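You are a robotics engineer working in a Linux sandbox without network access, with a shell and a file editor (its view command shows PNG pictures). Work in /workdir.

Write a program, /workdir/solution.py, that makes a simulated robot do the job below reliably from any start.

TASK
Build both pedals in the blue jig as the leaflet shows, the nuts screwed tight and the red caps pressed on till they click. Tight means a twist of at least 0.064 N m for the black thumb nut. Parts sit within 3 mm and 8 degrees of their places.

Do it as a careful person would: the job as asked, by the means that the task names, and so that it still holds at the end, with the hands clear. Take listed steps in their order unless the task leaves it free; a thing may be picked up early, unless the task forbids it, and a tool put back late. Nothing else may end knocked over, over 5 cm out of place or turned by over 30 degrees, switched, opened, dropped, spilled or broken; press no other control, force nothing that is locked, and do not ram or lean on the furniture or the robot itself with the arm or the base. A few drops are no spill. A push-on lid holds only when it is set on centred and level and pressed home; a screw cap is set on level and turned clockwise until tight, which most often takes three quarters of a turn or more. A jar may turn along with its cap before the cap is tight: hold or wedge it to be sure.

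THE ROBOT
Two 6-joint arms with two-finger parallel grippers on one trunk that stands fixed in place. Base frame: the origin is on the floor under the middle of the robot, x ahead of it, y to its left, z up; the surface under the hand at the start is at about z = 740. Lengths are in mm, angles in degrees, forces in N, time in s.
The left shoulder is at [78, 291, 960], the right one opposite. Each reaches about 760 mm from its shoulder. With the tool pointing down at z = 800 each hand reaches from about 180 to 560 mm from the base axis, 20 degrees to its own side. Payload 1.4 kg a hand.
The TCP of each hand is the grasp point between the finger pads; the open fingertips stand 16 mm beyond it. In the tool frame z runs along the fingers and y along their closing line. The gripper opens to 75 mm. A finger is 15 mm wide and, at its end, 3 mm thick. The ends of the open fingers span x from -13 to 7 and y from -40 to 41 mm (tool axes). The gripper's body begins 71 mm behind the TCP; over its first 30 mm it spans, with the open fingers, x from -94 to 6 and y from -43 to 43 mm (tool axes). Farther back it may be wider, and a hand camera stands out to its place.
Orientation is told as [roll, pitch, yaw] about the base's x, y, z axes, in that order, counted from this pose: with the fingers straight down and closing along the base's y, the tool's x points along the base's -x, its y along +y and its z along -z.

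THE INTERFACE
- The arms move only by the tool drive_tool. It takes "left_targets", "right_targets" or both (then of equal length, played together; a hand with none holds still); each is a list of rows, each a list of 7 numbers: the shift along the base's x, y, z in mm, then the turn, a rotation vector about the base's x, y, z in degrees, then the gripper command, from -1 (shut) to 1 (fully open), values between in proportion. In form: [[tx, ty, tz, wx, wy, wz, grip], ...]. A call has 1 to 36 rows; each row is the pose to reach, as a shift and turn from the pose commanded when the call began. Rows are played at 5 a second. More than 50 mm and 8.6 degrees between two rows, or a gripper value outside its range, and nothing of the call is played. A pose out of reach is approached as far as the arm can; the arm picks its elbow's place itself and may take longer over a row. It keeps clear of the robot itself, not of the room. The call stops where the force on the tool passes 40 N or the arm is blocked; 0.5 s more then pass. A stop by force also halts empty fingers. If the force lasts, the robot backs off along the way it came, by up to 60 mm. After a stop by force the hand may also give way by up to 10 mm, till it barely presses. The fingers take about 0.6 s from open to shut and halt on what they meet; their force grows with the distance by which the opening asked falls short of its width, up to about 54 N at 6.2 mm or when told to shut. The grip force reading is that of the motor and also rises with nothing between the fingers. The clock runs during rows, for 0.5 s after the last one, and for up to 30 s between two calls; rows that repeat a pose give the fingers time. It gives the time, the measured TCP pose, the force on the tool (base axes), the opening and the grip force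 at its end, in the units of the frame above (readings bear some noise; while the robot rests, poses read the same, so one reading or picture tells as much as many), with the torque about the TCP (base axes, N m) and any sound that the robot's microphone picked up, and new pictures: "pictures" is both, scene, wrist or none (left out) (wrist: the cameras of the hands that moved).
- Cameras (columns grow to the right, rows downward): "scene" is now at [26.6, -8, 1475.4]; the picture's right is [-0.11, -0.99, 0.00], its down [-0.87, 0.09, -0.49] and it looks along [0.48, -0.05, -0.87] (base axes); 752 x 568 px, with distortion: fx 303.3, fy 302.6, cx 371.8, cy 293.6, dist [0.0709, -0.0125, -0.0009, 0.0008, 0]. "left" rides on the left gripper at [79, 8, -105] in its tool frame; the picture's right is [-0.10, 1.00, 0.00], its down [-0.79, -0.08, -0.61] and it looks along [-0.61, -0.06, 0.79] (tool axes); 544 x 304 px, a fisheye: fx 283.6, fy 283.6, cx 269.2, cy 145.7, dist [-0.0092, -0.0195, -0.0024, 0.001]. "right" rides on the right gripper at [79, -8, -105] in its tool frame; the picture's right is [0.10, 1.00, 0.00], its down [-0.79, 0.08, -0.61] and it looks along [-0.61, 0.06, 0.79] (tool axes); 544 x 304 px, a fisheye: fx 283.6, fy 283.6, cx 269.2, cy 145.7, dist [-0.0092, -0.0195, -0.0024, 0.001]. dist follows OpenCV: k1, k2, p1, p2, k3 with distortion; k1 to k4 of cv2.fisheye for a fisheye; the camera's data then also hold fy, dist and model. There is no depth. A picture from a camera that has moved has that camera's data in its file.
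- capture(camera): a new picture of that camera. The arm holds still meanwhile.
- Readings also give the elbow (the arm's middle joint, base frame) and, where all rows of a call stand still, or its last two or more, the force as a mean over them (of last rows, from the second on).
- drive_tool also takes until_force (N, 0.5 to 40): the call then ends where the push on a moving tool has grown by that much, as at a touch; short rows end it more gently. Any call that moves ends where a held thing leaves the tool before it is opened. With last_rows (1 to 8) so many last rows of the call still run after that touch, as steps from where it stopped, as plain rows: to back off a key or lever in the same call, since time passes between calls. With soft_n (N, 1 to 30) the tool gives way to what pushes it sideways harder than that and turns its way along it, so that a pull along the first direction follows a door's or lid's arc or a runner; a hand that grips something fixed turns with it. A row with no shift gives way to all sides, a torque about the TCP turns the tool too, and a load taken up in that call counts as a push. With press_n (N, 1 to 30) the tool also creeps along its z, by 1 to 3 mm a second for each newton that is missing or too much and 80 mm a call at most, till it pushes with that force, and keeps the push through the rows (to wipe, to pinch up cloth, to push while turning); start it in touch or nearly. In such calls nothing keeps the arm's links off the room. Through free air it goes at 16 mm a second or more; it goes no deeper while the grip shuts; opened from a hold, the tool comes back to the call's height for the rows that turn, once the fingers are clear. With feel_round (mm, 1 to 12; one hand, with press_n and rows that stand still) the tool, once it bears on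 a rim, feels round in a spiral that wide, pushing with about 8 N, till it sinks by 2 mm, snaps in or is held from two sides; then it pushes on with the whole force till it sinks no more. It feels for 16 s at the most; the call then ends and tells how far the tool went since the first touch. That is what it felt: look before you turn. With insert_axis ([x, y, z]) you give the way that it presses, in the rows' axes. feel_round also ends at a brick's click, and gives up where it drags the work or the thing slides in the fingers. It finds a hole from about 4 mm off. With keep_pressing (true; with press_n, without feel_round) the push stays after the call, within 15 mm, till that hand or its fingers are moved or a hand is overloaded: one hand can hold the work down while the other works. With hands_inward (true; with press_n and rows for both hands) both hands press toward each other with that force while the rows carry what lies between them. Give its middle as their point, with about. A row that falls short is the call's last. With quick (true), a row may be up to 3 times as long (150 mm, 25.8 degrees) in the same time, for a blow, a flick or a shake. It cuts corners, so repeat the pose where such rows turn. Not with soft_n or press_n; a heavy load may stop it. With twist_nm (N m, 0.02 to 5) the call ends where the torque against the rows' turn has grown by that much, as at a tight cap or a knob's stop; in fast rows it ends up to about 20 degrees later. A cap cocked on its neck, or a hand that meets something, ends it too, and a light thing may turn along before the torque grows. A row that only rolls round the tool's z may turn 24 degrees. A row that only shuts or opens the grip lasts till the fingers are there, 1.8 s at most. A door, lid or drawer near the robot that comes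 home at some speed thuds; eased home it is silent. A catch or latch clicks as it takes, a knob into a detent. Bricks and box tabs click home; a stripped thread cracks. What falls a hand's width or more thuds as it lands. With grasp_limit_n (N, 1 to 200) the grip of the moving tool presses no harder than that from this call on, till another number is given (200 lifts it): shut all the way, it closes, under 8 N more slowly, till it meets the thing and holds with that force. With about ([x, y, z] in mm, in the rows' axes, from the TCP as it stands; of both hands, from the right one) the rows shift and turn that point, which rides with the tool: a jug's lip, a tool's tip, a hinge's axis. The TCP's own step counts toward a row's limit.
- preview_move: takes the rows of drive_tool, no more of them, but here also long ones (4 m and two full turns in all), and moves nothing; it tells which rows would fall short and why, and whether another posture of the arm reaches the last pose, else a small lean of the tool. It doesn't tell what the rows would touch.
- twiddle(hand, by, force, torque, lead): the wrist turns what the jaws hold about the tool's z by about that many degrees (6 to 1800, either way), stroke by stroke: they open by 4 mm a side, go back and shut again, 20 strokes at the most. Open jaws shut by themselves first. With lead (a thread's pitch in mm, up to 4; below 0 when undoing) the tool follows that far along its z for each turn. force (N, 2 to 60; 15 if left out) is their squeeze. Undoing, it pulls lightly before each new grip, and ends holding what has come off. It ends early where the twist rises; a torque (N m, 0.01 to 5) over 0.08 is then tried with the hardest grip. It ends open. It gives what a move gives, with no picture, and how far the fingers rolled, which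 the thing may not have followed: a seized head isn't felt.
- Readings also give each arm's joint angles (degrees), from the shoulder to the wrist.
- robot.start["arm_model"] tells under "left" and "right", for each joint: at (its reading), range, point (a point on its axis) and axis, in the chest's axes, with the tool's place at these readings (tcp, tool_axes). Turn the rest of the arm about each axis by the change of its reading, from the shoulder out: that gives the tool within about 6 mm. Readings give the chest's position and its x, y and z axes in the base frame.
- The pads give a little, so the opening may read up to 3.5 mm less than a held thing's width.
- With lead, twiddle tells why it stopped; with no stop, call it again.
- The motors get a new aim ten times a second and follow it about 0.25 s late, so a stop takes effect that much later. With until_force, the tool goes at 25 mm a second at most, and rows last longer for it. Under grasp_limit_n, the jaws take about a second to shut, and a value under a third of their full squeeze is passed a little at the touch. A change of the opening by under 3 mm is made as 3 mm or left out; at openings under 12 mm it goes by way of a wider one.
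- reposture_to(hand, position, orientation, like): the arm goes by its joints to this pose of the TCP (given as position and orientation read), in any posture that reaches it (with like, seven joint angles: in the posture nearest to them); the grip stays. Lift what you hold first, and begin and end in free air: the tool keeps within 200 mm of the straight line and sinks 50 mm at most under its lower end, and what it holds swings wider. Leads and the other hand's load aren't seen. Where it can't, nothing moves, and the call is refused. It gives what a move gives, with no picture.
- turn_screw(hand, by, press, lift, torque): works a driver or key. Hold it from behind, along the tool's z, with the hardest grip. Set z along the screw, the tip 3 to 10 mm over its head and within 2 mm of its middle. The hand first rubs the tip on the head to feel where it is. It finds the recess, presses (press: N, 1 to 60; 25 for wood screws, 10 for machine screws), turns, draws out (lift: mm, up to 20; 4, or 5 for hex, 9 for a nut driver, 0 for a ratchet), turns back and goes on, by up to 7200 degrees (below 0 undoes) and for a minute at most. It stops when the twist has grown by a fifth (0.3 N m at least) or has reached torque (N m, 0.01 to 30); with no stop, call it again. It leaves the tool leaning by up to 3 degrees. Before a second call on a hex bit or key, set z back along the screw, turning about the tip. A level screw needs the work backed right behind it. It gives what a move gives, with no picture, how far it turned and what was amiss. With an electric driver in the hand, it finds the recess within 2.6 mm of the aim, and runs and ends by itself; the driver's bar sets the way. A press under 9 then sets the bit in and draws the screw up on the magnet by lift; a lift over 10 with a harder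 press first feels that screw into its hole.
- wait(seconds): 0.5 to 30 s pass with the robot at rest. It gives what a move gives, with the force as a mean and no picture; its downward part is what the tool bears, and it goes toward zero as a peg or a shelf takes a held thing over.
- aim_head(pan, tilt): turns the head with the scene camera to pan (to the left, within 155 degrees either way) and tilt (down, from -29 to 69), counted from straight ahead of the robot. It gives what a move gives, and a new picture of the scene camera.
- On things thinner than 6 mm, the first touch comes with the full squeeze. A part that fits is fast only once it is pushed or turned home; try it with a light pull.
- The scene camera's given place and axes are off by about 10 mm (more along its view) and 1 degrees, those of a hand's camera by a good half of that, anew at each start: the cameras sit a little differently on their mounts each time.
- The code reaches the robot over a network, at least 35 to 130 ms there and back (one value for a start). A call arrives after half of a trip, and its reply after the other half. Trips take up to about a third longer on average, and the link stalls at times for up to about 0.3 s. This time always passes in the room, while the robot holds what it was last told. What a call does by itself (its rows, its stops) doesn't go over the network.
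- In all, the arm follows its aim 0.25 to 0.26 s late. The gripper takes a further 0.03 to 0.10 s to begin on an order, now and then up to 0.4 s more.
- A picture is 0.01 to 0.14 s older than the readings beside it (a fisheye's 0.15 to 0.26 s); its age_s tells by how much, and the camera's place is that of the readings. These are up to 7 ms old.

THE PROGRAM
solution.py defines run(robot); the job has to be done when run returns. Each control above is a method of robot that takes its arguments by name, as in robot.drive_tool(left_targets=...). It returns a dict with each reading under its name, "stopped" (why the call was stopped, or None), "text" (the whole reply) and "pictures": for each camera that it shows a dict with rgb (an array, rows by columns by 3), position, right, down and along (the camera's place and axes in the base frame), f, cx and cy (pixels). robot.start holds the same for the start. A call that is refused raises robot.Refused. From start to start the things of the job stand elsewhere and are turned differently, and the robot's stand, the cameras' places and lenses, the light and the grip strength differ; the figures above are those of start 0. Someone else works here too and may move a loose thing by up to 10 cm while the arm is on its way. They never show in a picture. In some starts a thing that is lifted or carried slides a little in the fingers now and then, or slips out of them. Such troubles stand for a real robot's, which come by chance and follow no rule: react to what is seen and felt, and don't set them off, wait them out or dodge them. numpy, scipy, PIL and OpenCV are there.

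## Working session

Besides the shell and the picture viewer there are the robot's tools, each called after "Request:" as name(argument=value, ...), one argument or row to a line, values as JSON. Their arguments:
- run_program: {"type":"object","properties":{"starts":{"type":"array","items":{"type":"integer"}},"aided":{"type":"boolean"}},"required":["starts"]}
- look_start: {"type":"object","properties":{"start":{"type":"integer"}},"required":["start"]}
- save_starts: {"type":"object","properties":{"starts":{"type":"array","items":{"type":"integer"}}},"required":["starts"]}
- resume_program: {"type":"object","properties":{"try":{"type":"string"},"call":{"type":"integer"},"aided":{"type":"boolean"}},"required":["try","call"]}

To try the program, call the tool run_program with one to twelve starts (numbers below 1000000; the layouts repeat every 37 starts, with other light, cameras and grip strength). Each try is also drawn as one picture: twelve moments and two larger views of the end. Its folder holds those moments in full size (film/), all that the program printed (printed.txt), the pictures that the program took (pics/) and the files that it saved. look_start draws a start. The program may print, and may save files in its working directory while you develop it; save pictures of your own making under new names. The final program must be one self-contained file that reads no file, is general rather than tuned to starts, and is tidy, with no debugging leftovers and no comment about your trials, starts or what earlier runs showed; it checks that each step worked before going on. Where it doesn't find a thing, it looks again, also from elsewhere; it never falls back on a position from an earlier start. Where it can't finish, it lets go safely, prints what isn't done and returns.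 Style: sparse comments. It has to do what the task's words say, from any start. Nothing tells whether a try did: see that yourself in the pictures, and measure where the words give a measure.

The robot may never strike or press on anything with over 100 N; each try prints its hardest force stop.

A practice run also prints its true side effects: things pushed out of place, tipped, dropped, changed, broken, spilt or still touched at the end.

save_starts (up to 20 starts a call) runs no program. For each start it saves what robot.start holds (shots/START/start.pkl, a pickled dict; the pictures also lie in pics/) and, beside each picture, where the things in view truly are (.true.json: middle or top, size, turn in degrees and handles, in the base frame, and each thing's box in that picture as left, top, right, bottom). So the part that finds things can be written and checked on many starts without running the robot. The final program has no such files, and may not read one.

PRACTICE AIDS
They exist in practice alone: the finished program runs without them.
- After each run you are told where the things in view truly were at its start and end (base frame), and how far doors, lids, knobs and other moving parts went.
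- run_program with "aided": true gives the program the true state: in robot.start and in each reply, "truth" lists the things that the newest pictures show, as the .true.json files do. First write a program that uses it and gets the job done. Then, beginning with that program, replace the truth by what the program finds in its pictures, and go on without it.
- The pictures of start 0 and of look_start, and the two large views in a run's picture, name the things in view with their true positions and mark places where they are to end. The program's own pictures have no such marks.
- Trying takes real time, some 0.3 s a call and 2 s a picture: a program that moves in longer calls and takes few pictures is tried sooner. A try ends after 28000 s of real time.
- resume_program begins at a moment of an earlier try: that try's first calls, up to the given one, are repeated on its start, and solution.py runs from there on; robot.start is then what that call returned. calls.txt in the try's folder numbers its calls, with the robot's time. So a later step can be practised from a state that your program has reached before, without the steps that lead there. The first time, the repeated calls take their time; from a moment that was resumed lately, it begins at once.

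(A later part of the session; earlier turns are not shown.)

```bash
cd /workdir && cat src/c_vision.py src/d_arm.py
```

```text
class Thing:
    """A rigid set of solids. With a hand, its pose is told in that hand's tool frame, else in the board's."""

    def __init__(self, kind, solids, pose=None, cov=None):
        self.kind, self.solids = kind, solids
        self.pose = pose or Pose()
        self.rest, self.cov = self.pose, cov
        self.hand = None
        self.trusted = True
        self.found, self.shown = 0.0, 0
        self.skin = np.vstack([solid.skin(3 if solid.radius < 100 else 12) for solid in solids])

    def put(self, pose, cov, hand=None):
        """Pictures may then move the thing from this pose as far as `cov` allows."""
        self.pose = self.rest = pose
        self.cov, self.hand = cov, hand


class Part(Thing):
    """A part of a pedal. While it is not trusted, its pose only tells where it was last."""

    def __init__(self, kind, place=None):
        super().__init__(kind, SHAPES[kind], None if place is None else Pose(place), spread((0.3, 0.3, 0.2), 0.6))
        self.trusted = self.traced = place is not None
        self.rise = 16 if kind in RINGS else 24  # lifted by this much, it is free
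        self.seat, self.misses, self.tried = None, 0, []
        self.waiting = self.snapped = self.done = False


class View:
    """A picture with its lens. The camera sits at `mount` on a carrier (tool or head) that stands at `pose`."""

    def __init__(self, picture, pose, mount=None, cov=None, hand=None):
        self.rgb = picture['rgb']
        self.f = np.array([picture['f'], picture.get('fy', picture['f'])])
        self.c = np.array([picture['cx'], picture['cy']])
        self.dist = np.array(picture.get('dist', np.zeros(5)), float)
        self.fisheye = picture.get('model') == 'fisheye'
        self.pose, self.mount, self.cov, self.hand = pose, mount or Pose(), cov, hand
        self.image = self.rgb.astype(np.float32)
        self.light = (self.image / 255) ** GAMMA
        self.size = np.array(self.rgb.shape[1::-1])
        self.cast = np.zeros(3)
        self.riders = []
        self.slopes = {}

    @property
    def camera(self):
        return self.pose @ self.mount

    def pixels(self, q):
        d = self.dist
        if self.fisheye:
            r = np.hypot(q[..., 0], q[..., 1]) + 1e-9
            t = np.arctan2(r, q[..., 2])
            s = np.minimum(t * t, 2.0)
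            t = t * (1 + s * (d[0] + s * (d[1] + s * (d[2] + s * d[3]))))
            return q[..., :2] * (t / r)[..., None] * self.f + self.c
        m = q[..., :2] / np.maximum(q[..., 2:], 1e-3)
        return self.bend(m) * self.f + self.c

    def bend(self, m):
        k1, k2, p1, p2, k3 = self.dist
        x, y = m[..., 0], m[..., 1]
        s = np.minimum(x * x + y * y, 3.0)
        k = 1 + s * (k1 + s * (k2 + s * k3))
        return np.stack([x * k + 2 * p1 * x * y + p2 * (s + 2 * x * x),
                         y * k + 2 * p2 * x * y + p1 * (s + 2 * y * y)], -1)

    def project(self, points):
        return self.pixels(self.camera.local(np.asarray(points, float)))

    def rays(self, uv):
        m, d = (np.asarray(uv, float) - self.c) / self.f, self.dist
        if self.fisheye:
            t = seen = np.hypot(m[..., 0], m[..., 1]) + 1e-12
            for _ in range(8):
                s = np.minimum(t * t, 2.0)
                t = seen / (1 + s * (d[0] + s * (d[1] + s * (d[2] + s * d[3]))))
            q = np.concatenate([m * (np.sin(t) / seen)[..., None], np.cos(t)[..., None]], -1)
        else:
            flat = m
            for _ in range(8):
                flat = flat + m - self.bend(flat)
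            q = unit(np.concatenate([flat, np.ones_like(flat[..., :1])], -1))
        return q @ self.camera.R.T

    def at_height(self, uv, z):
        eye, rays = self.camera.p, self.rays(uv)
        return eye + rays * ((z - eye[2]) / np.minimum(rays[..., 2], -1e-3))[..., None]

    def inside(self, uv, margin=3):
        ok = ((uv > margin) & (uv < self.size - 1 - margin)).all(-1)
        return ok & (np.linalg.norm((uv - self.c) / self.f, axis=-1) < (0.97 if self.fisheye else 1.6))

    def place(self, thing):
        return self.pose @ thing.pose if thing.hand is not None and thing.hand is self.hand else where(thing)

    def gradients(self, blur):
        if blur not in self.slopes:
            soft = cv2.GaussianBlur(tint(self.image).astype(np.float32), (0, 0), blur)
            self.slopes[blur] = np.concatenate(np.gradient(soft, axis=(1, 0)), -1) * 2.5 * np.hypot(blur, 1)
        return self.slopes[blur]


def where(thing):
    return thing.pose if thing.hand is None else thing.hand.pose @ thing.pose


GAMMA = 2.2
OPPONENT = np.array([[0.3, 0.45, 0.25], [1.3, -1.3, 0], [0.65, 0.65, -1.3]])


def tint(rgb):
    """Brightness and two hues, on a log scale."""
    return np.log(rgb + 12.0) @ OPPONENT.T


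def sample(image, uv):
    uv = np.asarray(uv, np.float32)
    flat = uv.reshape(-1, 2)
    x, y = np.clip(flat, 0, np.array(image.shape[1::-1]) - 1.001).T
    i, j = y.astype(int), x.astype(int)
    a, b = (x - j)[:, None], (y - i)[:, None]
    image = image.reshape(image.shape[0], image.shape[1], -1)
    out = (image[i, j] * (1 - a) + image[i, j + 1] * a) * (1 - b) + (image[i + 1, j] * (1 - a) + image[i + 1, j + 1] * a) * b
    return out.reshape(uv.shape[:-1] + image.shape[2:])


def trace(view, things, rays):
    """Depth, expected colour, stuff and owner of what each ray meets first."""
    eye = view.camera.p
    depth, up = np.full(len(rays), np.inf), np.zeros(len(rays))
    stuff, owner = np.zeros(len(rays), int), np.full(len(rays), -1)
    for n, thing in enumerate(things):
        pose = view.place(thing)
        e = pose.local(eye)
        for solid in thing.solids:
            to = pose.R @ (solid.centre - e)
            far = to @ to - solid.radius ** 2
            i = np.flatnonzero(rays @ to > np.sqrt(far)) if far > 0 else np.arange(len(rays))
            if len(i):
                t, normal, s = solid.cast(e, rays[i] @ pose.R)
                hit = t < depth[i]
                i = i[hit]
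                depth[i], up[i], stuff[i], owner[i] = t[hit], normal[hit] @ pose.R[2], s[hit], n
    light = np.clip(up, 0, 1)[:, None]
    return depth, COLOURS[stuff, 0] * light + COLOURS[stuff, 1] * (1 - light), stuff, owner


class Edges:
    """The edges that a view should show: where, which way, and the colours expected on their two sides."""

    FIELDS = 'owner solid index step local points uv normal first second sure'.split()

    def __init__(self, view, things, only=None, spacing=4.0, faint=0.2):
        camera, parts = view.camera, []
        for n, thing in enumerate(things):
            if not thing.trusted if only is None else thing not in only:
                continue
            pose = view.place(thing)
            eye = pose.local(camera.p)
            ahead = camera.axis @ pose.R
            for k, solid in enumerate(thing.solids):
                to = solid.centre - eye
                if solid.seen and to @ ahead > 0.35 * np.linalg.norm(to) - 1.4 * solid.radius:
                    reach = max(np.linalg.norm(to), 0.9 * solid.radius)
                    step = 1.5 ** np.round(np.log(spacing * reach / view.f[0]) / np.log(1.5))
                    step *= 2 if solid.radius > 100 else 1
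                    local, tangents, ok = solid.outline(eye, step)
                    i = np.flatnonzero(ok)
                    parts.append((0 * i + n, 0 * i + k, i, 0 * i + step, local[i], pose @ local[i], tangents[i] @ pose.R.T))
        parts = parts or [(np.zeros(0, int),) * 4 + (np.zeros((0, 3)),) * 3]
        self.owner, self.solid, self.index, self.step, self.local, self.points, tangents = map(np.concatenate, zip(*parts))
        self.uv = view.project(self.points)
        along = view.project(self.points + 0.1 * tangents) - self.uv
        self.normal = unit(along)[:, ::-1] * (1, -1)
        reach = np.linalg.norm(self.points - camera.p, axis=1)
        self.keep(view.inside(self.uv) & (np.linalg.norm(along, axis=1) * reach > 0.015 * view.f[0]))
        reach = np.linalg.norm(self.points - camera.p, axis=1)
        offsets = np.array([-1.6, -0.25, 0.25, 1.6])[:, None, None]
        rays = view.rays(self.uv + offsets * self.normal).reshape(-1, 3)
        depth, colour, stuff, owner = (a.reshape((4, -1) + a.shape[1:]) for a in trace(view, things, rays))
        colour = tint(colour)
        self.first, self.second = colour[0], colour[3]
        self.sure = ~np.isin(stuff[[0, 3]].T, (OTHER, MIRROR))
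        slack = 1.0 + reach / view.f[0]
        visible = (depth[1:3].max(0) > reach - slack) & (depth[1:3].min(0) > reach - 4 * slack)
        visible &= (owner[1] == self.owner) | (owner[2] == self.owner)
        contrast = np.linalg.norm(colour[2] - colour[1], axis=1)
        clean = np.linalg.norm(colour[0] - colour[1], axis=1) + np.linalg.norm(colour[3] - colour[2], axis=1) < 0.6 * contrast
        self.keep(visible & clean & ((contrast > faint) | ~self.sure.all(1)) & self.sure.any(1))

    def keep(self, mask):
        for name in self.FIELDS:
            if hasattr(self, name):
                setattr(self, name, getattr(self, name)[mask])

    def find(self, view, reach):
        """Looks across each edge; gives how far off it shows (px) and how well it matches (0 to 1)."""
        s = np.arange(-reach - 2.5, reach + 2.6, 0.5)
        line = self.uv[:, None] + s[:, None] * self.normal[:, None]
        aside = self.normal[:, None, ::-1] * (0.9, -0.9)
        rgb = (sample(view.image, line) + sample(view.image, line + aside) + sample(view.image, line - aside)) / 3
        colour = tint(rgb) - view.cast
        before, after = colour[:, :-8], colour[:, 8:]
        light = sum(sample(view.light, line + k * aside) for k in (-1, 0, 1)) / 3
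        jump = after - before
        size = np.linalg.norm(jump, axis=2)
        expected = np.where(self.sure[:, 1:, None], self.second[:, None], after) - np.where(self.sure[:, :1, None], self.first[:, None], before)
        score = np.maximum(0, (unit(jump) * unit(expected)).sum(2)) ** 2 * size / (size + 0.3 * np.linalg.norm(expected, axis=2) + 0.06)
        for seen, wanted, sure in ((before, self.first, self.sure[:, :1]), (after, self.second, self.sure[:, 1:])):
            miss = (((seen - wanted[:, None]) / (0.9, 0.4, 0.4)) ** 2).sum(2) / (1 + 0.25 * (expected ** 2).sum(2))
            score = score * np.where(sure, 1 / (1 + 0.5 * miss), 0.8)
        way = (light[:, 8:] - light[:, :-8]) / (light[:, 8:] + light[:, :-8] + 0.004)
        whole = ((light[:, 8:] - light[:, :-8]) * way).sum(2)
        rise = light[:, 3:] - light[:, :-3]
        rise = (rise[:, 1:] + rise[:, :-1]) / 2
        left, middle, right = ((rise[:, k:k + size.shape[1]] * way).sum(2) for k in (1, 2, 3))
        peak = (middle >= left) & (middle > right) & (middle > 0.25 * whole)
        s = s[4:-4]
        best = (score * peak * np.exp(-0.5 * (s / (0.9 * reach)) ** 2)).argmax(1)
        i = np.arange(len(best)), best
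        fine = 0.25 * (left[i] - right[i]) / np.minimum(left[i] - 2 * middle[i] + right[i], -1e-6)
        return s[best] + np.clip(fine, -0.25, 0.25), (score * peak)[i]


def image_motion(view, edges, things, free):
    """How each edge point moves in the picture (2 x n) for small motions of the free views and things."""
    camera = view.camera
    q = camera.local(edges.points)
    slope = np.stack([view.pixels(q + 0.01 * d) - edges.uv for d in np.eye(3)], -1) * 100 @ camera.R.T
    J = np.zeros((len(q), 2, 6 * len(free)))
    riding = np.array([t.hand is not None and t.hand is view.hand for t in things])[edges.owner]
    for k, item in enumerate(free):
        if item is view:
            i, sign, origin, axes = ~riding, -1, view.pose.p, np.eye(3)
        elif item in things:
            i, sign, origin = edges.owner == things.index(item), 1, view.place(item).p
            axes = view.place(item).R @ item.pose.R.T
        else:
            continue
        arm = (edges.points[i] - origin)[:, None]
        J[i, :, 6 * k:6 * k + 6] = sign * np.concatenate([slope[i] @ axes, np.cross(arm, slope[i]) @ axes], -1)
    return J


def search(view, things, item, only=None, bright=False, count=700):
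    """Coarse placing of a view or a thing within its uncertainty, by trying many poses on a blurred picture."""
    edges = Edges(view, things, only, spacing=6, faint=0.35)
    if len(edges.uv) < 12:
        return
    rng = np.random.default_rng(1)
    edges.keep(rng.permutation(len(edges.uv))[:350])
    J = image_motion(view, edges, things, [item])
    known = edges.sure.all(1) | bright
    jump = edges.second - edges.first
    wanted = (edges.normal[:, :, None] * (unit(jump) / np.clip(0.6 * np.linalg.norm(jump, axis=1), 0.3, 0.8)[:, None])[:, None])
    wanted = (wanted.reshape(-1, 6) * known[:, None]).astype(np.float32)
    information = np.linalg.inv(item.cov)
    mean, cov = np.zeros(6), item.cov
    size = np.sqrt(np.einsum('nia,ab,nib->n', J, cov, J).mean())
    for blur in [b for b in (8, 8, 5, 5, 3, 3, 2, 1.5) if b < max(size, 2.1)]:
        tries = mean + rng.standard_normal((count, 6)) @ np.linalg.cholesky(cov).T
        uv = np.clip(edges.uv + (tries @ J.reshape(-1, 6).T).reshape(count, -1, 2) + 0.5, 0, view.size - 1).astype(int)
        match = np.einsum('tnc,nc->tn', view.gradients(blur)[uv[..., 1], uv[..., 0]], wanted)
        score = np.clip(match, -0.3, 1).sum(1) / max(known.sum(), 20) - 0.002 * np.einsum('ta,ab,tb->t', tries, information, tries)
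        elite = tries[np.argsort(-score)[:count // 20]]
        mean, cov = elite.mean(0), 1.3 * np.cov(elite.T) + 0.03 * cov
    item.pose = item.pose.moved(mean)


def fit(views, things, free, only=None, reaches=(6, 3, 2), start=None, noise=0.55):
    """Moves the free views and things till their edges lie on the pictures'. Gives each thing's share of edges found."""
    start = start or [item.pose for item in free]
    prior = np.zeros((6 * len(free),) * 2)
    for k, item in enumerate(free):
        prior[6 * k:6 * k + 6, 6 * k:6 * k + 6] = np.linalg.inv(item.cov)
    for reach in reaches:
        rows, misses, weights, owners = [], [], [], []
        for view in views:
            scene = things + view.riders
            edges = Edges(view, scene, only)
            miss, weight = edges.find(view, reach)
            rows.append(np.einsum('ni,nia->na', edges.normal, image_motion(view, edges, scene, free)))
            misses.append(miss)
            weights.append(np.clip((weight - 0.08) / 0.35, 0, 1))
            owners += [scene[n] for n in edges.owner]
            view.edges, view.miss, view.weight = edges, miss, weights[-1]
        J, miss, weight = np.vstack(rows), np.concatenate(misses), np.concatenate(weights)
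        offset = np.concatenate([item.pose.minus(first) for item, first in zip(free, start)] + [np.zeros(0)])
        x = np.zeros(len(offset))
        for scale in np.geomspace(reach, max(0.6, reach / 4), 6):
            w = weight / (1 + ((miss - J @ x) / scale) ** 2) ** 2 / noise ** 2
            information = prior + (J.T * w) @ J
            x = np.linalg.solve(information, J.T @ (w * miss) - prior @ offset)
        for k, item in enumerate(free):
            item.pose = item.pose.moved(x[6 * k:6 * k + 6])
    cov = np.linalg.inv(information)
    for k, item in enumerate(free):
        item.fitted = cov[6 * k:6 * k + 6, 6 * k:6 * k + 6]
    found = np.minimum(1, 2 * weight) * (np.abs(miss - J @ x) < 1.0)
    tally = {}
    for thing, f in zip(owners, found):
        tally.setdefault(thing, []).append(f)
    for thing in things + [r for view in views for r in view.riders]:
        thing.shown = len(tally.get(thing, ()))
        thing.found = float(np.mean(tally.get(thing, 0.0)))
    return float(found.mean()) if len(found) else 0.0


def balance(view, things):
    """Finds the picture's colour cast from the wood of the board."""
    uv = np.stack(np.meshgrid(*(np.arange(8, n, 14.0) for n in view.size)), -1).reshape(-1, 2)
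    _, colour, stuff, _ = trace(view, things + view.riders, view.rays(uv))
    wood = (stuff == WOOD) & view.inside(uv)
    if wood.sum() > 25:
        view.cast = np.median(tint(sample(view.image, uv[wood])) - tint(colour[wood]), 0)
    return wood.sum() > 25


DOWN = np.diag([-1.0, 1.0, -1.0])
FULL_GAP = 75.0
SPARE = 4.5  # room between an open finger and the part


class Trouble(Exception):
    """A step did not work."""
    def __init__(self, text): super().__init__(text); say('  raised:', text) #DEV


def attitude(heading, tilt):
    """Tool axes for fingers that point down, tilted toward the heading; the camera trails behind."""
    return turn(Z, heading) @ turn(Y, -tilt) @ DOWN


def spin(axis, angles, v):
    c, s = np.cos(angles)[:, None], np.sin(angles)[:, None]
    return v * c + np.cross(axis, v) * s + (v @ axis)[..., None] * axis * (1 - c)


def sweep(axis, a, b):
    return np.arctan2(np.cross(a, b) @ axis, (a * b).sum(-1) - (a @ axis) * (b @ axis))


def camera_pose(picture):
    return Pose(picture['position'], square(np.array([picture['right'], picture['down'], picture['along']]).T))


class Arm:
    """Kinematics in the base frame; joint angles are in radians."""

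    def __init__(self, model, chest):
        moving = [k for k, (low, high) in enumerate(model['range']) if high > low]
        self.at, self.range = np.radians(model['at'])[moving], np.radians(model['range'])[moving]
        self.points, self.axes = chest @ np.array(model['point'])[moving], unit(np.array(model['axis'])[moving]) @ chest.R.T
        self.tool = chest @ Pose(model['tcp'], square(np.array(model['tool_axes']).T))
        self.wrist = self.points[5] + self.axes[5] * ((self.points[4] - self.points[5]) @ self.axes[5])

    def forward(self, q):
        link, points, axes = Pose(), [], []
        for point, axis, change in zip(self.points, self.axes, q - self.at):
            points.append(link @ point)
            axes.append(link.R @ axis)
            link = link @ Pose().turned(rot(axis * change), point)
        return link @ self.tool, np.array(points), np.array(axes)

    def inverse(self, p, R):
        """Joint angles for many poses at once, and for each joint the degrees left to its limit."""
        a, P = self.axes, self.points
        G = R @ self.tool.R.T
        wrist = p + G @ (self.wrist - self.tool.p) - P[0]
        d0 = sweep(a[0], self.wrist - P[0], wrist)
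        roll, side = spin(a[0], -d0, G @ a[5]), spin(a[0], -d0, G @ a[4])
        u, v = a[1] @ a[5], a[1] @ np.cross(a[4], a[5])
        d4 = np.arcsin(np.clip(roll @ a[1] * np.sign(v) / np.hypot(u, v), -1, 1)) - np.arctan(u / v)
        pitch = sweep(a[1], spin(a[4], d4, a[5]), roll)
        d5 = sweep(a[5], a[4], spin(a[4], -d4, spin(a[1], -pitch, side)))
        span = P[0] + spin(a[0], -d0, wrist) - spin(a[1], pitch, self.wrist - P[3]) - P[1]
        upper, fore = P[2] - P[1], P[3] - P[2]
        lengths = np.linalg.norm(upper) * np.linalg.norm(fore)
        bend = np.arccos(np.clip(((span * span).sum(1) - upper @ upper - fore @ fore) / (2 * lengths), -1, 1))
        bent = sweep(a[1], upper, fore)
        d2 = np.sign(bent) * bend - bent
        d1 = sweep(a[1], upper + spin(a[1], d2, fore), span)
        q = wrap(self.at + np.c_[d0, d1, d2, pitch - d1 - d2, d4, d5] - self.range.mean(1), 2 * np.pi) + self.range.mean(1)
        room = np.degrees(np.minimum(q - self.range[:, 0], self.range[:, 1] - q))
        room[:, 2] = np.minimum(room[:, 2], 2 * np.degrees(bend) - 22)
        room[:, 0] = np.minimum(room[:, 0], (np.hypot(wrist[:, 0], wrist[:, 1]) - 90) / 3)
        return q, room

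    def joints(self, pose):
        return self.inverse(pose.p[None], pose.R[None])[0][0]


class Hand:
    """One arm. A Kalman filter, fed by pictures, tells how the true pose differs from the one that the motors read."""

    SPREADS = np.r_[np.radians([1.2, 1.2, 1.2, 2, 2, 2, 0, 0.08, 0.12, 0.5, 0.5, 0, 0, 0, 0, 0.3, 0.3, 0, 0.08]),
                    10, 10, 6, np.radians([0.5, 0.5, 1.3, 0.12, 0.12, 0.2, 0.35, 0.3, 0.25])]
    BACKLASH = np.radians(0.15)
    STIFFNESS = np.array([450, 420, 250, 45, 45, 45]) * 1000.0  # N mm per radian

    def __init__(self, cell, side):
        self.cell, self.robot, self.side = cell, cell.robot, side
        start = self.robot.start
        self.arm = Arm(start['arm_model'][side], Pose(start['chest position'], square(np.array(start['chest axes']).T)))
        self.x, self.P = np.zeros(len(self.SPREADS)), np.diag(self.SPREADS ** 2)
        self.x[18] = self.BACKLASH
        self.q, self.slack, self.parked, self.sounds = None, 0.0, False, ''
        self.load, self.width = None, 0.0
        self.hear(start)
        self.sent, self.opening = self.read, FULL_GAP
        self.lens = self.mount = self.read.inv() @ camera_pose(start['pictures'][side])
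        self.shapes = {}

    def hear(self, reply):
        roll, pitch, yaw = reply[self.side + '_orientation']
        self.gap, self.force = reply[self.side + '_finger_gap'], np.array(reply[self.side + '_contact_force'])
        self.sounds += str(reply.get('heard') or '')
        self.note(Pose(reply[self.side + '_position'], turn(Z, yaw) @ turn(Y, pitch) @ turn(X, roll) @ DOWN))

    def note(self, read):
        q = self.arm.joints(read)
        if self.q is not None:
            self.slack = float(np.clip(self.slack + (q - self.q)[0] / max(self.x[18], self.BACKLASH / 3), -1, 1))
            keep = np.ones(len(self.x))
            keep[-6:] = 0.9 * np.exp(-np.abs(q - self.q) / np.radians(12))
            self.x, self.P = self.x * keep, self.P * np.outer(keep, keep) + np.diag((1 - keep ** 2) * self.SPREADS ** 2)
        self.read, self.q = read, q

    def effects(self, q, slack):
        """How joint offsets, sag, backlash, the board's place and free play each move the tool."""
        tool, points, axes = self.arm.forward(q)
        J = np.vstack([np.cross(axes, tool.p - points).T, axes.T])
        masses = [((points[1] + points[2]) / 2, 12, 2), ((points[2] + points[3]) / 2, 10, 3), (points[3], 4, 3),
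                  (points[5], 4, 5), ((points[5] + tool.p) / 2, 6, 6)]
        torque = sum(weight / 1000 * (np.cross(at - points, -Z) * axes).sum(1) * (np.arange(6) < carriers)
                     for at, weight, carriers in masses)
        return np.hstack([J, J * (torque - (0, 9, 4.5, 0.3, 0, 0)), J * np.tanh(torque / 0.1), -J[:, :1] * slack,
                          lever(tool.p - self.cell.base.p), J])

    @property
    def pose(self):
        return self.cell.base.inv() @ self.read.moved(self.effects(self.q, self.slack) @ self.x)

    @property
    def frame(self):
        """The board's pose as this arm finds it."""
        return self.cell.base.moved(-self.x[19:25])

    @property
    def lag(self):
        return (self.read.p - self.sent.p) @ self.cell.base.R

    def doubt(self):
        H = both(self.cell.base.R.T) @ self.effects(self.q, self.slack)
        return H, H @ self.P @ H.T + spread(0.25, 0.08)

    def learn(self, pose, cov):
        H, S = self.doubt()
        K = self.P @ H.T @ np.linalg.inv(S)
        self.x = self.x + K @ pose.minus(self.pose)
        self.P = self.P - K @ (S - cov) @ K.T
        self.P = (self.P + self.P.T) / 2

    def aims(self, poses, loose):
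        """The readings at which the hand truly has these poses; if loose, the base motor stands in the middle of its play."""
        slack, error, aims = self.slack, self.effects(self.q, self.slack) @ self.x, []
        link = self.q[0] - slack * self.x[18]
        for pose in poses:
            true = self.cell.base @ pose
            for k in range(3):
                q = self.arm.joints(true.moved(-error))
                if k == 1:
                    change = q[0] - slack * self.x[18] - link
                    link += change
                    slack = 0.0 if loose else np.sign(change) if abs(change) > np.radians(0.03) else 0.6 * slack
                error = self.effects(q, slack) @ self.x
            aims.append(true.moved(-error))
        return aims

    def pressing(self, pose, force):
        """The pose to ask for so that the soft arm, held up at this pose, presses straight down with that force."""
        tool, points, axes = self.arm.forward(self.arm.joints(self.cell.base @ pose))
        J = both(self.cell.base.R.T) @ np.vstack([np.cross(axes, tool.p - points).T, axes.T])
        return pose.moved(-force * J @ (J[2] / self.STIFFNESS))

    def drive(self, poses, gap=None, pace=25.0, trim=0.0, dwell=1, loose=False, **options):
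        """Goes through these true poses, `pace` mm a row. `trim` is the share of the arm's lag that is made up for."""
        self.opening = self.opening if gap is None else gap
        self.parked = False
        origin = self.sent.moved(trim * self.read.minus(self.sent))
        rows, last = [], origin
        for aim in self.aims(poses, loose) or [origin]:
            step = aim.minus(last)
            count = int(max(np.linalg.norm(step[:3]) / pace, np.degrees(np.linalg.norm(step[3:])) / 8.4)) + 1
            rows += [last.moved(step * (k + 1) / count) for k in range(count)]
            last = aim
        rows += [last] * dwell
        grip = float(np.clip(2 * self.opening / FULL_GAP - 1, -1, 1))
        for k in range(0, len(rows), 36):
            steps = [row.minus(origin) for row in rows[k:k + 36]]
            targets = [[*map(float, np.r_[step[:3], np.degrees(step[3:])]), grip] for step in steps]
            reply = self.robot.drive_tool(**{self.side + '_targets': targets}, **options)
            self.hear(reply)
            origin = rows[k:k + 36][-1]
            self.sent = self.read if reply['stopped'] else origin
            if reply['stopped']:
                say('  STOP', reply['stopped'][:150]) #DEV
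                break
        if self.load is not None:
            self.check_hold(reply)
        return reply

    def check_hold(self, reply):
        if reply['stopped']:
            self.hear(self.robot.wait(seconds=1))
        if self.gap < 0.65 * self.width:
            part = self.release()
            part.trusted = False
            raise Trouble('the %s slipped out of the fingers' % part.kind)

    def release(self):
        part, self.load = self.load, None
        part.solids = SHAPES[part.kind]
        part.put(where(part), spread(1.5, 3))
        self.drive([], self.width + 2 * SPARE + 1, dwell=3)
        return part

    def reach(self, p, R, margin=6):
        """For poses in the board's frame: joint angles, and a cost that is endless out of reach."""
        q, room = self.arm.inverse(self.frame @ p, self.frame.R @ R)
        return q, np.where(room.min(1) > margin, (np.maximum(0, 1 - room / 28) ** 2).sum(1) * 3, np.inf)

    def reaches(self, pose, margin=6):
        return np.isfinite(self.reach(pose.p[None], pose.R[None], margin)[1][0])

    def shape(self, gap):
        gap = round(gap)
        if gap not in self.shapes:
            self.shapes[gap] = Bulk(hand_solids(gap, self.lens))
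        return self.shapes[gap]

    def body(self):
        body = Thing('hand', hand_solids(self.gap, self.lens))
        body.hand, body.trusted = self, False
        return body

    def fingers(self):
        fingers = Thing('fingers', finger_solids(self.gap))
        fingers.hand, fingers.trusted = self, False
        return fingers

    def view(self):
        picture = self.robot.capture(camera=self.side)['pictures'][self.side]
        view = View(picture, self.pose, self.mount, self.doubt()[1], self)
        view.riders = [self.fingers()]
        return view

    def calibrate(self, picture):
        """Finds where the camera truly sits from the outline of the open fingers."""
        view = View(picture, Pose(), self.mount, None, self)
        fingers = self.fingers()
        fingers.cov, fingers.trusted = spread(5, 0.35), True
        backdrop = Thing('backdrop', [box((-3000, 3000), (-3000, 3000), (60, 70), OTHER, False)])
        search(view, [fingers, backdrop], fingers, bright=True)
        found = fit([view], [fingers], [fingers], reaches=(5, 3, 2, 2), start=[Pose()], noise=0.4)
        if found > 0.5:
            self.mount = fingers.pose.inv() @ self.mount
        return found
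```

```bash
cd /workdir && cat src/e_plan.py src/f_cell.py src/z_run.py
```

```text
SYMMETRY = {'spindle': 60, 'body': 180, 'reflector': 180}


class Bulk:
    """Convex blocks that move together."""

    def __init__(self, blocks):
        self.blocks = blocks
        most = max(len(block.planes) for block in blocks)
        self.planes = np.stack([np.resize(block.planes, (most, 4)) for block in blocks], 1).astype(np.float32)
        self.skin = np.vstack([block.skin(15) for block in blocks] + [block.corners for block in blocks])

    def carrying(self, thing, pose):
        corners = [(x, y, z) for x, y, z in itertools.product(*zip(thing.skin.min(0), thing.skin.max(0)))]
        return Bulk(self.blocks + [Block(pose @ corners, OTHER)])


class Room:
    """What a hand must keep clear of."""

    def __init__(self, things):
        self.points = np.vstack([where(thing) @ thing.skin for thing in things])
        self.slabs = [(where(thing), solid) for thing in things for solid in thing.solids if solid.radius > 100]

    def clearance(self, pose, bulk, most=20.0):
        skin = pose @ bulk.skin
        near = self.points[((self.points > skin.min(0) - most) & (self.points < skin.max(0) + most)).all(1)]
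        gaps = [solid.distance(at.local(skin)).min() for at, solid in self.slabs]
        if len(near):
            local = np.vstack([pose.local(near).T, np.ones(len(near))]).astype(np.float32)
            gaps.append((bulk.planes @ local).max(0).min())
        return float(min([most, *gaps]))


class Grip:
    """The tool's pose in a part's frame when it holds the part at a point, `depth` along the fingers."""

    def __init__(self, point, R, width, depth, cost, aside=0.3):
        self.pose = Pose(point - R @ (aside, 0, depth), R)
        self.point, self.width, self.cost = np.array(point, float), width, cost
        self.opening = min(FULL_GAP, width + 2 * SPARE)


def ring_grip(kind, tilt, below, cost, aside=0.3):
    """A grip whose fingertips end `below` the ring's foot."""
    _, r, _, h, _ = RINGS[kind]
    corner = (6.3 - abs(aside)) * abs(np.sin(np.radians(tilt)))
    depth = 14 - (h / 2 + below - corner) / np.cos(np.radians(tilt))
    return Grip(Z * h / 2, attitude(0, tilt), 2 * r, np.clip(depth, 5, 10 if below > 0 else 14), cost, aside)


def grips_for(kind):
    upright, around = range(-55, 56, 5), range(-140, 141, 5)
    if kind in RINGS:
        return [ring_grip(kind, t, 3, 0) for t in upright] + [ring_grip(kind, t, -1.3, 3, np.clip(t / 3, -4, 4)) for t in upright]
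    if kind == 'spindle':
        return [Grip(Z * z, attitude(a, t), width, 5, cost) for a in range(0, 60, 10) for t in upright
                for z, width, cost in ((60, 8.9, 0), (98, 6.9, 0.7))]
    if kind == 'reflector':
        return [Grip(Z * 53, attitude(a, t), width, 8, cost) for t in upright for a, width, cost in ((0, 6.6, 0), (90, 13.7, 0.5))]
    if kind == 'cap':
        grips = [Grip(Z * z, attitude(0, t), 26, depth, cost + extra) for t in around
                 for z, cost in ((15, 0), (7, 2), (20, 2)) for depth, extra in ((5, 0), (9, 0.7), (12, 2.5))]
        return grips + [Grip(Z * 13.5, turn(X, a) @ attitude(0, t), 27, depth, cost) for a in (90, -90) for t in (0, 5, 10)
                        for depth, cost in ((6, 2), (13, 3.5), (18, 6))]
    grips = [Grip(Z * 71, attitude(a, t), 25.8, depth, cost) for a in range(0, 180, 15) for t in around
             for depth, cost in ((7, 0), (10, 0.7), (12.5, 3))]
    grips += [Grip(Z * z, attitude(a, t), 20.2, depth, 0.3 + abs(a) / 20 + cost) for z in (24, 36, 46) for a in (-30, -15, 0, 15, 30)
              for t in around if abs(t) > 35 for depth, cost in ((8, 0), (11.5, 2))]
    for y in (-36.6, 36.6):
        grips += [Grip((0, y, 56), attitude(90, t), 19.3, 6, 1.5) for t in around]
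        grips += [Grip((0, y, z), attitude(0, t), 13, 6, 2.5) for z in (24, 46) for t in around if abs(t) > 35]
        grips += [Grip((0, y, 34.9), turn(X, a) @ attitude(0, t), 61.8, 7, 2) for a in (90, -90) for t in range(0, 360, 10)]
    return grips


@functools.lru_cache(None)
def grips_of(kind):
    own = Room([Thing(kind, SHAPES[kind])])
    fingers = functools.lru_cache(None)(lambda gap: Bulk(finger_blocks(gap, 1)))
    return [grip for grip in grips_for(kind) if own.clearance(grip.pose, fingers(grip.opening)) > 1.5]


class Stop:
    """A place where a part is taken or left: it moves upright over `rise`, and is let go at one of the heights in `drops`.
    The last carry may only begin at a stop that is ready."""

    def __init__(self, pose, rise, drops=(0.0,), cost=0.0, ready=True, room=None, drop_cost=0.04):
        self.pose, self.rise, self.drops, self.cost, self.ready, self.room = pose, rise, drops, cost, ready, room
        self.drop_cost = drop_cost


class Leg:
    """One carry: which hand, which grip, the part's pose at both ends, and the open hand's way in and out."""

    def __init__(self, router, start, end, cost):
        _, self.hand, self.grip, self.source = router.parts(*start)
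        self.stop, _, _, self.target = router.parts(*end)
        self.approach, (self.drop, self.retreat) = router.checked[start][1], router.checked[end]
        self.cost = cost


def awkwardness(R):
    """A hand sees best, and sags least, when it points down with a slight tilt."""
    tilt = np.degrees(np.arctan2(-R[:, 2, 0], -R[:, 2, 2])) - 12
    return (tilt / np.where(tilt > 0, 24, 40)) ** 2 + 12 * R[:, 2, 1] ** 2


class Router:
    """Finds the cheapest carries that take a part to a goal, setting it down on the way where one grip cannot do."""

    def __init__(self, hands, grips, part, room, start, goals, spots=()):
        self.hands, self.grips, self.room, self.stops = hands, grips, room, [start, *goals, *spots]
        self.own, self.goals = Room([Thing(part.kind, SHAPES[part.kind])]), 1 + len(goals)
        self.turns = [Pose(R=turn(Z, a)) for a in range(0, 360, SYMMETRY.get(part.kind, 15))]
        if part.kind in RINGS or part.kind == 'reflector':
            self.turns += [spun @ Pose(Z * part.skin[:, 2].max(), turn(X, 180)) for spun in self.turns]
        held = [[spun @ grip.pose for spun in self.turns] for grip in grips]
        p, R = np.array([[h.p for h in row] for row in held]), np.array([[h.R for h in row] for row in held])
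        self.cost = np.full((len(self.stops), len(hands)) + p.shape[:2], np.inf, np.float32)
        for n, stop in enumerate(self.stops):
            at, axes = stop.pose @ p, stop.pose.R @ R
            usable = (axes[..., 2, 2] < -0.55) & (np.abs(axes[..., 2, 1]) < 0.6)
            at, axes = at[usable], axes[usable]
            for h, hand in enumerate(hands):
                low, high = (hand.reach(at + Z * z, axes)[1] for z in (stop.drops[0], stop.rise + 12))
                self.cost[n, h][usable] = awkwardness(axes) + (low + high) / 2 + stop.cost
        for (h, hand), (g, grip) in itertools.product(enumerate(hands), enumerate(grips)):
            self.cost[0, h, g] += 2 * sum(used is hand and alike(grip, other) for used, other in part.tried)
        self.cost += np.array([grip.cost for grip in grips], np.float32)[:, None] / 2
        self.cost = self.cost.reshape(len(self.stops), -1, len(self.turns))
        self.useful = np.flatnonzero(np.isfinite(self.cost).any(2).sum(0) > 1)
        self.cost = self.cost[:, self.useful]
        self.best, self.checked = self.cost.min(2), {}

    def parts(self, n, k, s):
        h, g = divmod(self.useful[k], len(self.grips))
        return self.stops[n], self.hands[h], self.grips[g], self.stops[n].pose @ self.turns[s]

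    def way_out(self, hand, pose, grip):
        """The shift that takes the open hand clear of the part itself: upward if it can, else back along the fingers."""
        tool = pose @ grip.pose
        for way in (Z, -tool.axis):
            for length in range(8, 130, 8):
                gap = self.own.clearance(grip.pose.shifted(way @ pose.R * length), hand.shape(grip.opening))
                if gap < 1 or not hand.reaches(tool.shifted(way * length)):
                    break
                if gap > 7 and length >= 24:
                    return way * length

    def check(self, n, k, s):
        stop, hand, grip, pose = self.parts(n, k, s)
        room, bulk, tool = stop.room or self.room, hand.shape(grip.opening), pose @ grip.pose
        penalty, way = np.inf, None
        for drop in stop.drops:
            gap = room.clearance(tool.shifted(Z * drop), bulk)
            if drop == stop.drops[-1] or min(gap, room.clearance(tool.shifted(Z * drop), hand.shape(grip.width))) > 2:
                way = self.way_out(hand, pose.shifted(Z * drop), grip) if gap > -0.5 else None
                break
        if way is not None:
            shifts = [Z * z for z in np.arange(drop + 8, stop.rise + 30, 16)] + [Z * drop + way * t for t in (0.5, 1)]
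            above = min(room.clearance(tool.shifted(shift), bulk) for shift in shifts)
            if above > 2:
                penalty = 1.5 * (1 - min(gap, 5) / 5) ** 2 + 6 * max(0, 1 - gap) + 2 * (1 - min(above, 10) / 10) ** 2
                penalty += stop.drop_cost * (drop - stop.drops[0])
        self.checked[n, k, s] = drop, way
        self.cost[n, k, s] += penalty
        self.best[n, k] = self.cost[n, k].min()

    def cheapest(self, most_legs):
        """The cost and the chain of (stop, grip) pairs, as far as the checks made so far allow."""
        unready = np.array([0 if stop.ready else np.inf for stop in self.stops], np.float32)
        fetched = np.where(np.arange(len(self.stops)) == 0, 0, np.inf).astype(np.float32)  # to get the part to each stop
        finish, layers, best = self.best[1:self.goals].min(0), [], (np.inf, [])
        for count in range(most_legs):
            at = np.flatnonzero(np.isfinite(fetched))
            if not len(at):
                break
            holding = fetched[at, None] + self.best[at]
            total = holding + unready[at, None] + finish
            m, k = np.unravel_index(total.argmin(), total.shape)
            if total[m, k] < best[0]:
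                chain = [(at[m], k), (1 + self.best[1:self.goals, k].argmin(), k)]
                for before, held in reversed(layers):
                    n = chain[0][0]
                    g = (held.min(0) + self.best[n]).argmin()
                    chain = [(before[held[:, g].argmin()], g), (n, g)] + chain
                best = float(total[m, k]), chain
            if count < most_legs - 1:
                layers.append((at, holding))
                fetched = (holding.min(0) + self.best).min(1) + 3
                fetched[:self.goals] = np.inf
        return best

    def legs(self, most_legs=1):
        for _ in range(4000 if len(self.useful) else 0):
            cost, chain = self.cheapest(most_legs)
            chain = [(n, k, int(self.cost[n, k].argmin())) for n, k in chain]
            unchecked = {key for key in chain if key not in self.checked}
            if not unchecked:
                return [Leg(self, start, end, cost) for start, end in zip(chain[::2], chain[1::2])]
            for key in unchecked:
                self.check(*key)
        return []


def alike(a, b):
    difference = a.pose.minus(b.pose)
    return np.linalg.norm(a.point - b.point) < 5 and np.degrees(np.linalg.norm(difference[3:])) < 18


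def crossing(hand, a, b, bulge, room, bulk, margin):
    """The poses between two, by the joints and with a bulge; None unless they keep the margin from the room."""
    qa, qb = (hand.reach(pose.p[None], pose.R[None])[0][0] for pose in (a, b))
    count = int(max(np.linalg.norm(a.p - b.p) / 12, np.degrees(np.abs(qa - qb).max()) / 4, np.abs(bulge).max() / 1.2)) + 1
    base, floors, path = hand.frame.inv(), [room.clearance(pose, bulk) - 0.5 for pose in (a, b)], {}
    for k in sorted(range(1, count), key=lambda k: -(k & -k)):
        t = k / count
        pose = path[k] = base @ hand.arm.forward(qa + t * (qb - qa) + np.radians(bulge) * np.sin(np.pi * t))[0]
        needed = min(margin, *(floor + 0.2 * np.linalg.norm(pose.p - end.p) for floor, end in zip(floors, (a, b))))
        if room.clearance(pose, bulk) < needed or bulge.any() and 0.15 < t < 0.85 and not hand.reaches(pose):
            return None
    return [path[k] for k in range(2, count - 1, 2)]


def free_path(hand, goal, room, bulk):
    """Poses that lead to the goal clear of the room: up, across by the joints, and down."""
    ends = []
    for pose in (hand.pose, goal):
        least, lifts = min(room.clearance(pose, bulk), 3) - 0.5, [pose]
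        for z in range(15, 181, 15):
            lifted = pose.shifted(Z * z)
            if not hand.reaches(lifted) or room.clearance(lifted, bulk) < least:
                break
            lifts.append(lifted)
        ends.append(lifts)
    steps = [{min(k, len(lifts) - 1) for k in (0, 2, 4, 7, 10, 12)} for lifts in ends]
    plain = np.array([(0, out - up, -out, 0, 0, 0) for up in (0, 15, 30, 50) for out in (0, 12)], float)
    wild = np.random.default_rng(0).normal(0, 20, (40, 6))
    for margin, bulges in ((14, plain), (7, plain), (7, wild)):
        for i, j, bulge in sorted(itertools.product(*steps, bulges), key=lambda way: 15 * (way[0] + way[1]) + 4 * np.abs(way[2]).sum()):
            a, b = ends[0][i], ends[1][j]
            path = crossing(hand, a, b, bulge, room, bulk, margin)
            if path is not None:
                return [a] * (2 if i else 0) + path + [b] * (2 if j else 0) + [goal]
    raise Trouble('no free way for the %s hand' % hand.side)


class Cell:
    """The workplace as the robot knows it."""

    def __init__(self, robot):
        self.robot, self.mishaps = robot, (Trouble, robot.Refused, ValueError)
        self.base = Pose((350, 0, TABLE_HEIGHT + THICKNESS))
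        self.hands = [Hand(self, side) for side in ('left', 'right')]
        self.board = Thing('board', board_solids())
        self.bench, self.shelf = Thing('bench', bench_solids()), Thing('shelf', [box((-150, 146), (-480, 480), (800, 841), FINGER, False)])
        shoulders = [Turned([(0, 840), (72, 840), (72, 1100), (0, 1100)], FINGER, hand.arm.points[0]) for hand in self.hands]
        self.trunk = Thing('trunk', [box((-150, 167), (-500, 500), (779, 862), FINGER)] + shoulders)
        self.parts = [Part(kind, place) for kind, place in HOMES] + [Part(kind) for kind in STRAYS for _ in range(2)]
        self.adrift = True
        self.settle(self.base)
        for hand in self.hands:
            hand.calibrate(robot.start['pictures'][hand.side])

    def settle(self, base):
        self.base = base
        self.shelf.pose = self.trunk.pose = base.inv()

    def scene(self):
        return [self.board] + [part for part in self.parts if part.trusted]

    def obstacles(self, *but):
        """What stands about; a part that is not found yet could be anywhere."""
        hazes = {min(part.skin[:, 2].max() + 10, 90) for part in self.parts if not part.trusted}
        standing = [thing for thing in self.scene() if thing not in but and thing.hand is None]
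        return [self.bench, self.trunk] + standing + [Thing('haze', [box(*AREA.T, (0, top), OTHER)]) for top in sorted(hazes)[-1:]]

    def park(self, hand):
        if not hand.parked:
            side = np.sign(hand.arm.points[0, 1])
            place = 270, side * min(390, 480 + side * self.base.p[1]), TABLE_HEIGHT + 260
            self.move(hand, hand.frame.inv() @ Pose(place, attitude(10 * side, 5)), FULL_GAP)
            hand.parked = True

    def travel(self, hand, goal, gap=None):
        self.park(next(other for other in self.hands if other is not hand))
        self.move(hand, goal, gap)

    def move(self, hand, goal, gap=None):
        """Takes a hand through free air to a pose; the fingers go to `gap` on the way."""
        bulk = hand.shape(hand.opening if hand.load is None else max(hand.gap, 0))
        if hand.load is not None:
            bulk, gap = bulk.carrying(hand.load, hand.load.pose), None
        elif gap is not None:
            bulk = Bulk(bulk.blocks + hand.shape(gap).blocks) if abs(gap - hand.opening) > 1 else bulk
        room = Room(self.obstacles())
        if gap is not None and room.clearance(hand.pose, bulk) < 2:
            self.move(hand, goal)
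            reply = hand.drive([goal], gap, dwell=3)
        else:
            reply = hand.drive(free_path(hand, goal, room, bulk), gap, pace=30)
        if not reply['stopped'] and 4.5 < np.linalg.norm(hand.lag) < 40:
            reply = hand.drive([goal], trim=0.7)
        if reply['stopped'] or np.linalg.norm(hand.pose.p - goal.p) > 15:
            raise Trouble('the %s hand did not get through: %s' % (hand.side, reply['stopped']))

    def look(self, hand, *free, learn=True):
        """Takes a picture, and corrects from it the hand's pose and those of the given things."""
        view, scene = hand.view(), self.scene()
        items = [view, *free]
        expected, poses, cov = view.pose, [item.pose for item in items], view.cov
        start, results = [expected] + [thing.rest for thing in free], []

        def match(reaches):
            share = fit([view], scene, items, reaches=reaches, start=start)
            return self.board.found if self.board.shown > 40 else share + 0.1

        for widen in (0, 1):
            view.cov = cov + widen * spread(8, 1.5) + (not learn) * spread(1, 0.3)
            restore(items, poses)
            if np.sqrt(np.trace(view.cov[:3, :3])) > 3.5:
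                search(view, scene + view.riders, view, only=[thing for thing in scene if thing.hand is None])
            balance(view, scene)
            quality = match((6, 3, 2))
            results.append((quality - 0.1 * widen, [item.pose for item in items]))
            if quality > 0.65:
                break
        if widen and results[0][0] > results[1][0]:
            view.cov, widen = cov, 0
            restore(items, results[0][1])
            quality = match((2,))
        note('look', hand, view, expected, quality, free, poses[1:]) #DEV
        view.good = quality > 0.48 and len(view.miss) > 25
        if not view.good:
            restore(items, poses)
            if self.board.shown > 150 and quality < 0.3:
                self.adrift = True
                raise Trouble('the board is not where it was')
        elif learn:
            hand.P[19:22, 19:22] += widen * 25 * np.eye(3)
            hand.learn(view.pose, view.fitted + spread(0.2, 0.06) / 2)
            for part in scene[1:]:
                if part.shown > 25 and part.hand is None and not part.done:
                    part.misses = part.misses + 1 if part.found < 0.1 else 0
                    if part.misses: say('    missing?', part.kind, f1(part.pose.p), part.shown, '%.2f' % part.found, part.misses) #DEV
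        return view


def restore(items, poses):
    for item, pose in zip(items, poses):
        item.pose = pose


def build(cell):
    persist(cell, allot)
    checkpoint(cell) #DEV
    for part in cell.parts:
        if part.kind in STRAYS:
            if any(other.done for other in cell.parts): break #DEV
            with contextlib.suppress(Trouble):
                persist(cell, fetch_early, part, tries=3)
    for k, kind in enumerate(STEPS):
        parts = [part for part in cell.parts if part.kind == kind]
        for part in sorted(parts, key=lambda part: part.seat.home.p[1], reverse=k % 2 == 1):
            if part.done: continue #DEV
            persist(cell, install, part)
            checkpoint(cell) #DEV


def withdraw(cell):
    """Sets down whatever is still held, and takes the hands out of the way."""
    for hand in cell.hands:
        with contextlib.suppress(*cell.mishaps):
            if hand.load is not None:
                put_away(cell, hand)
        with contextlib.suppress(*cell.mishaps):
            if hand.load is not None:
                hand.drive([hand.pose.shifted(-Z * (hand.pose.p[2] + THICKNESS))], pace=5, until_force=6)
                hand.release()
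                hand.drive([hand.pose.shifted(Z * 60)], pace=8)
    for hand in cell.hands:
        with contextlib.suppress(*cell.mishaps):
            cell.park(hand)


def run(robot):
    robot = Counted(robot) #DEV
    cell = Cell(robot)
    if STATE: cell = resume(robot._r) #DEV
    try:
        build(cell)
    except Trouble as trouble:
        print('Stopped:', trouble)
    finally:
        withdraw(cell)
    missing = [part.kind for part in cell.parts if not part.done]
    print('Not fitted: ' + ', '.join(missing) if missing else 'Both pedals are built.')
    say('END', missing, stamp(cell)) #DEV
```

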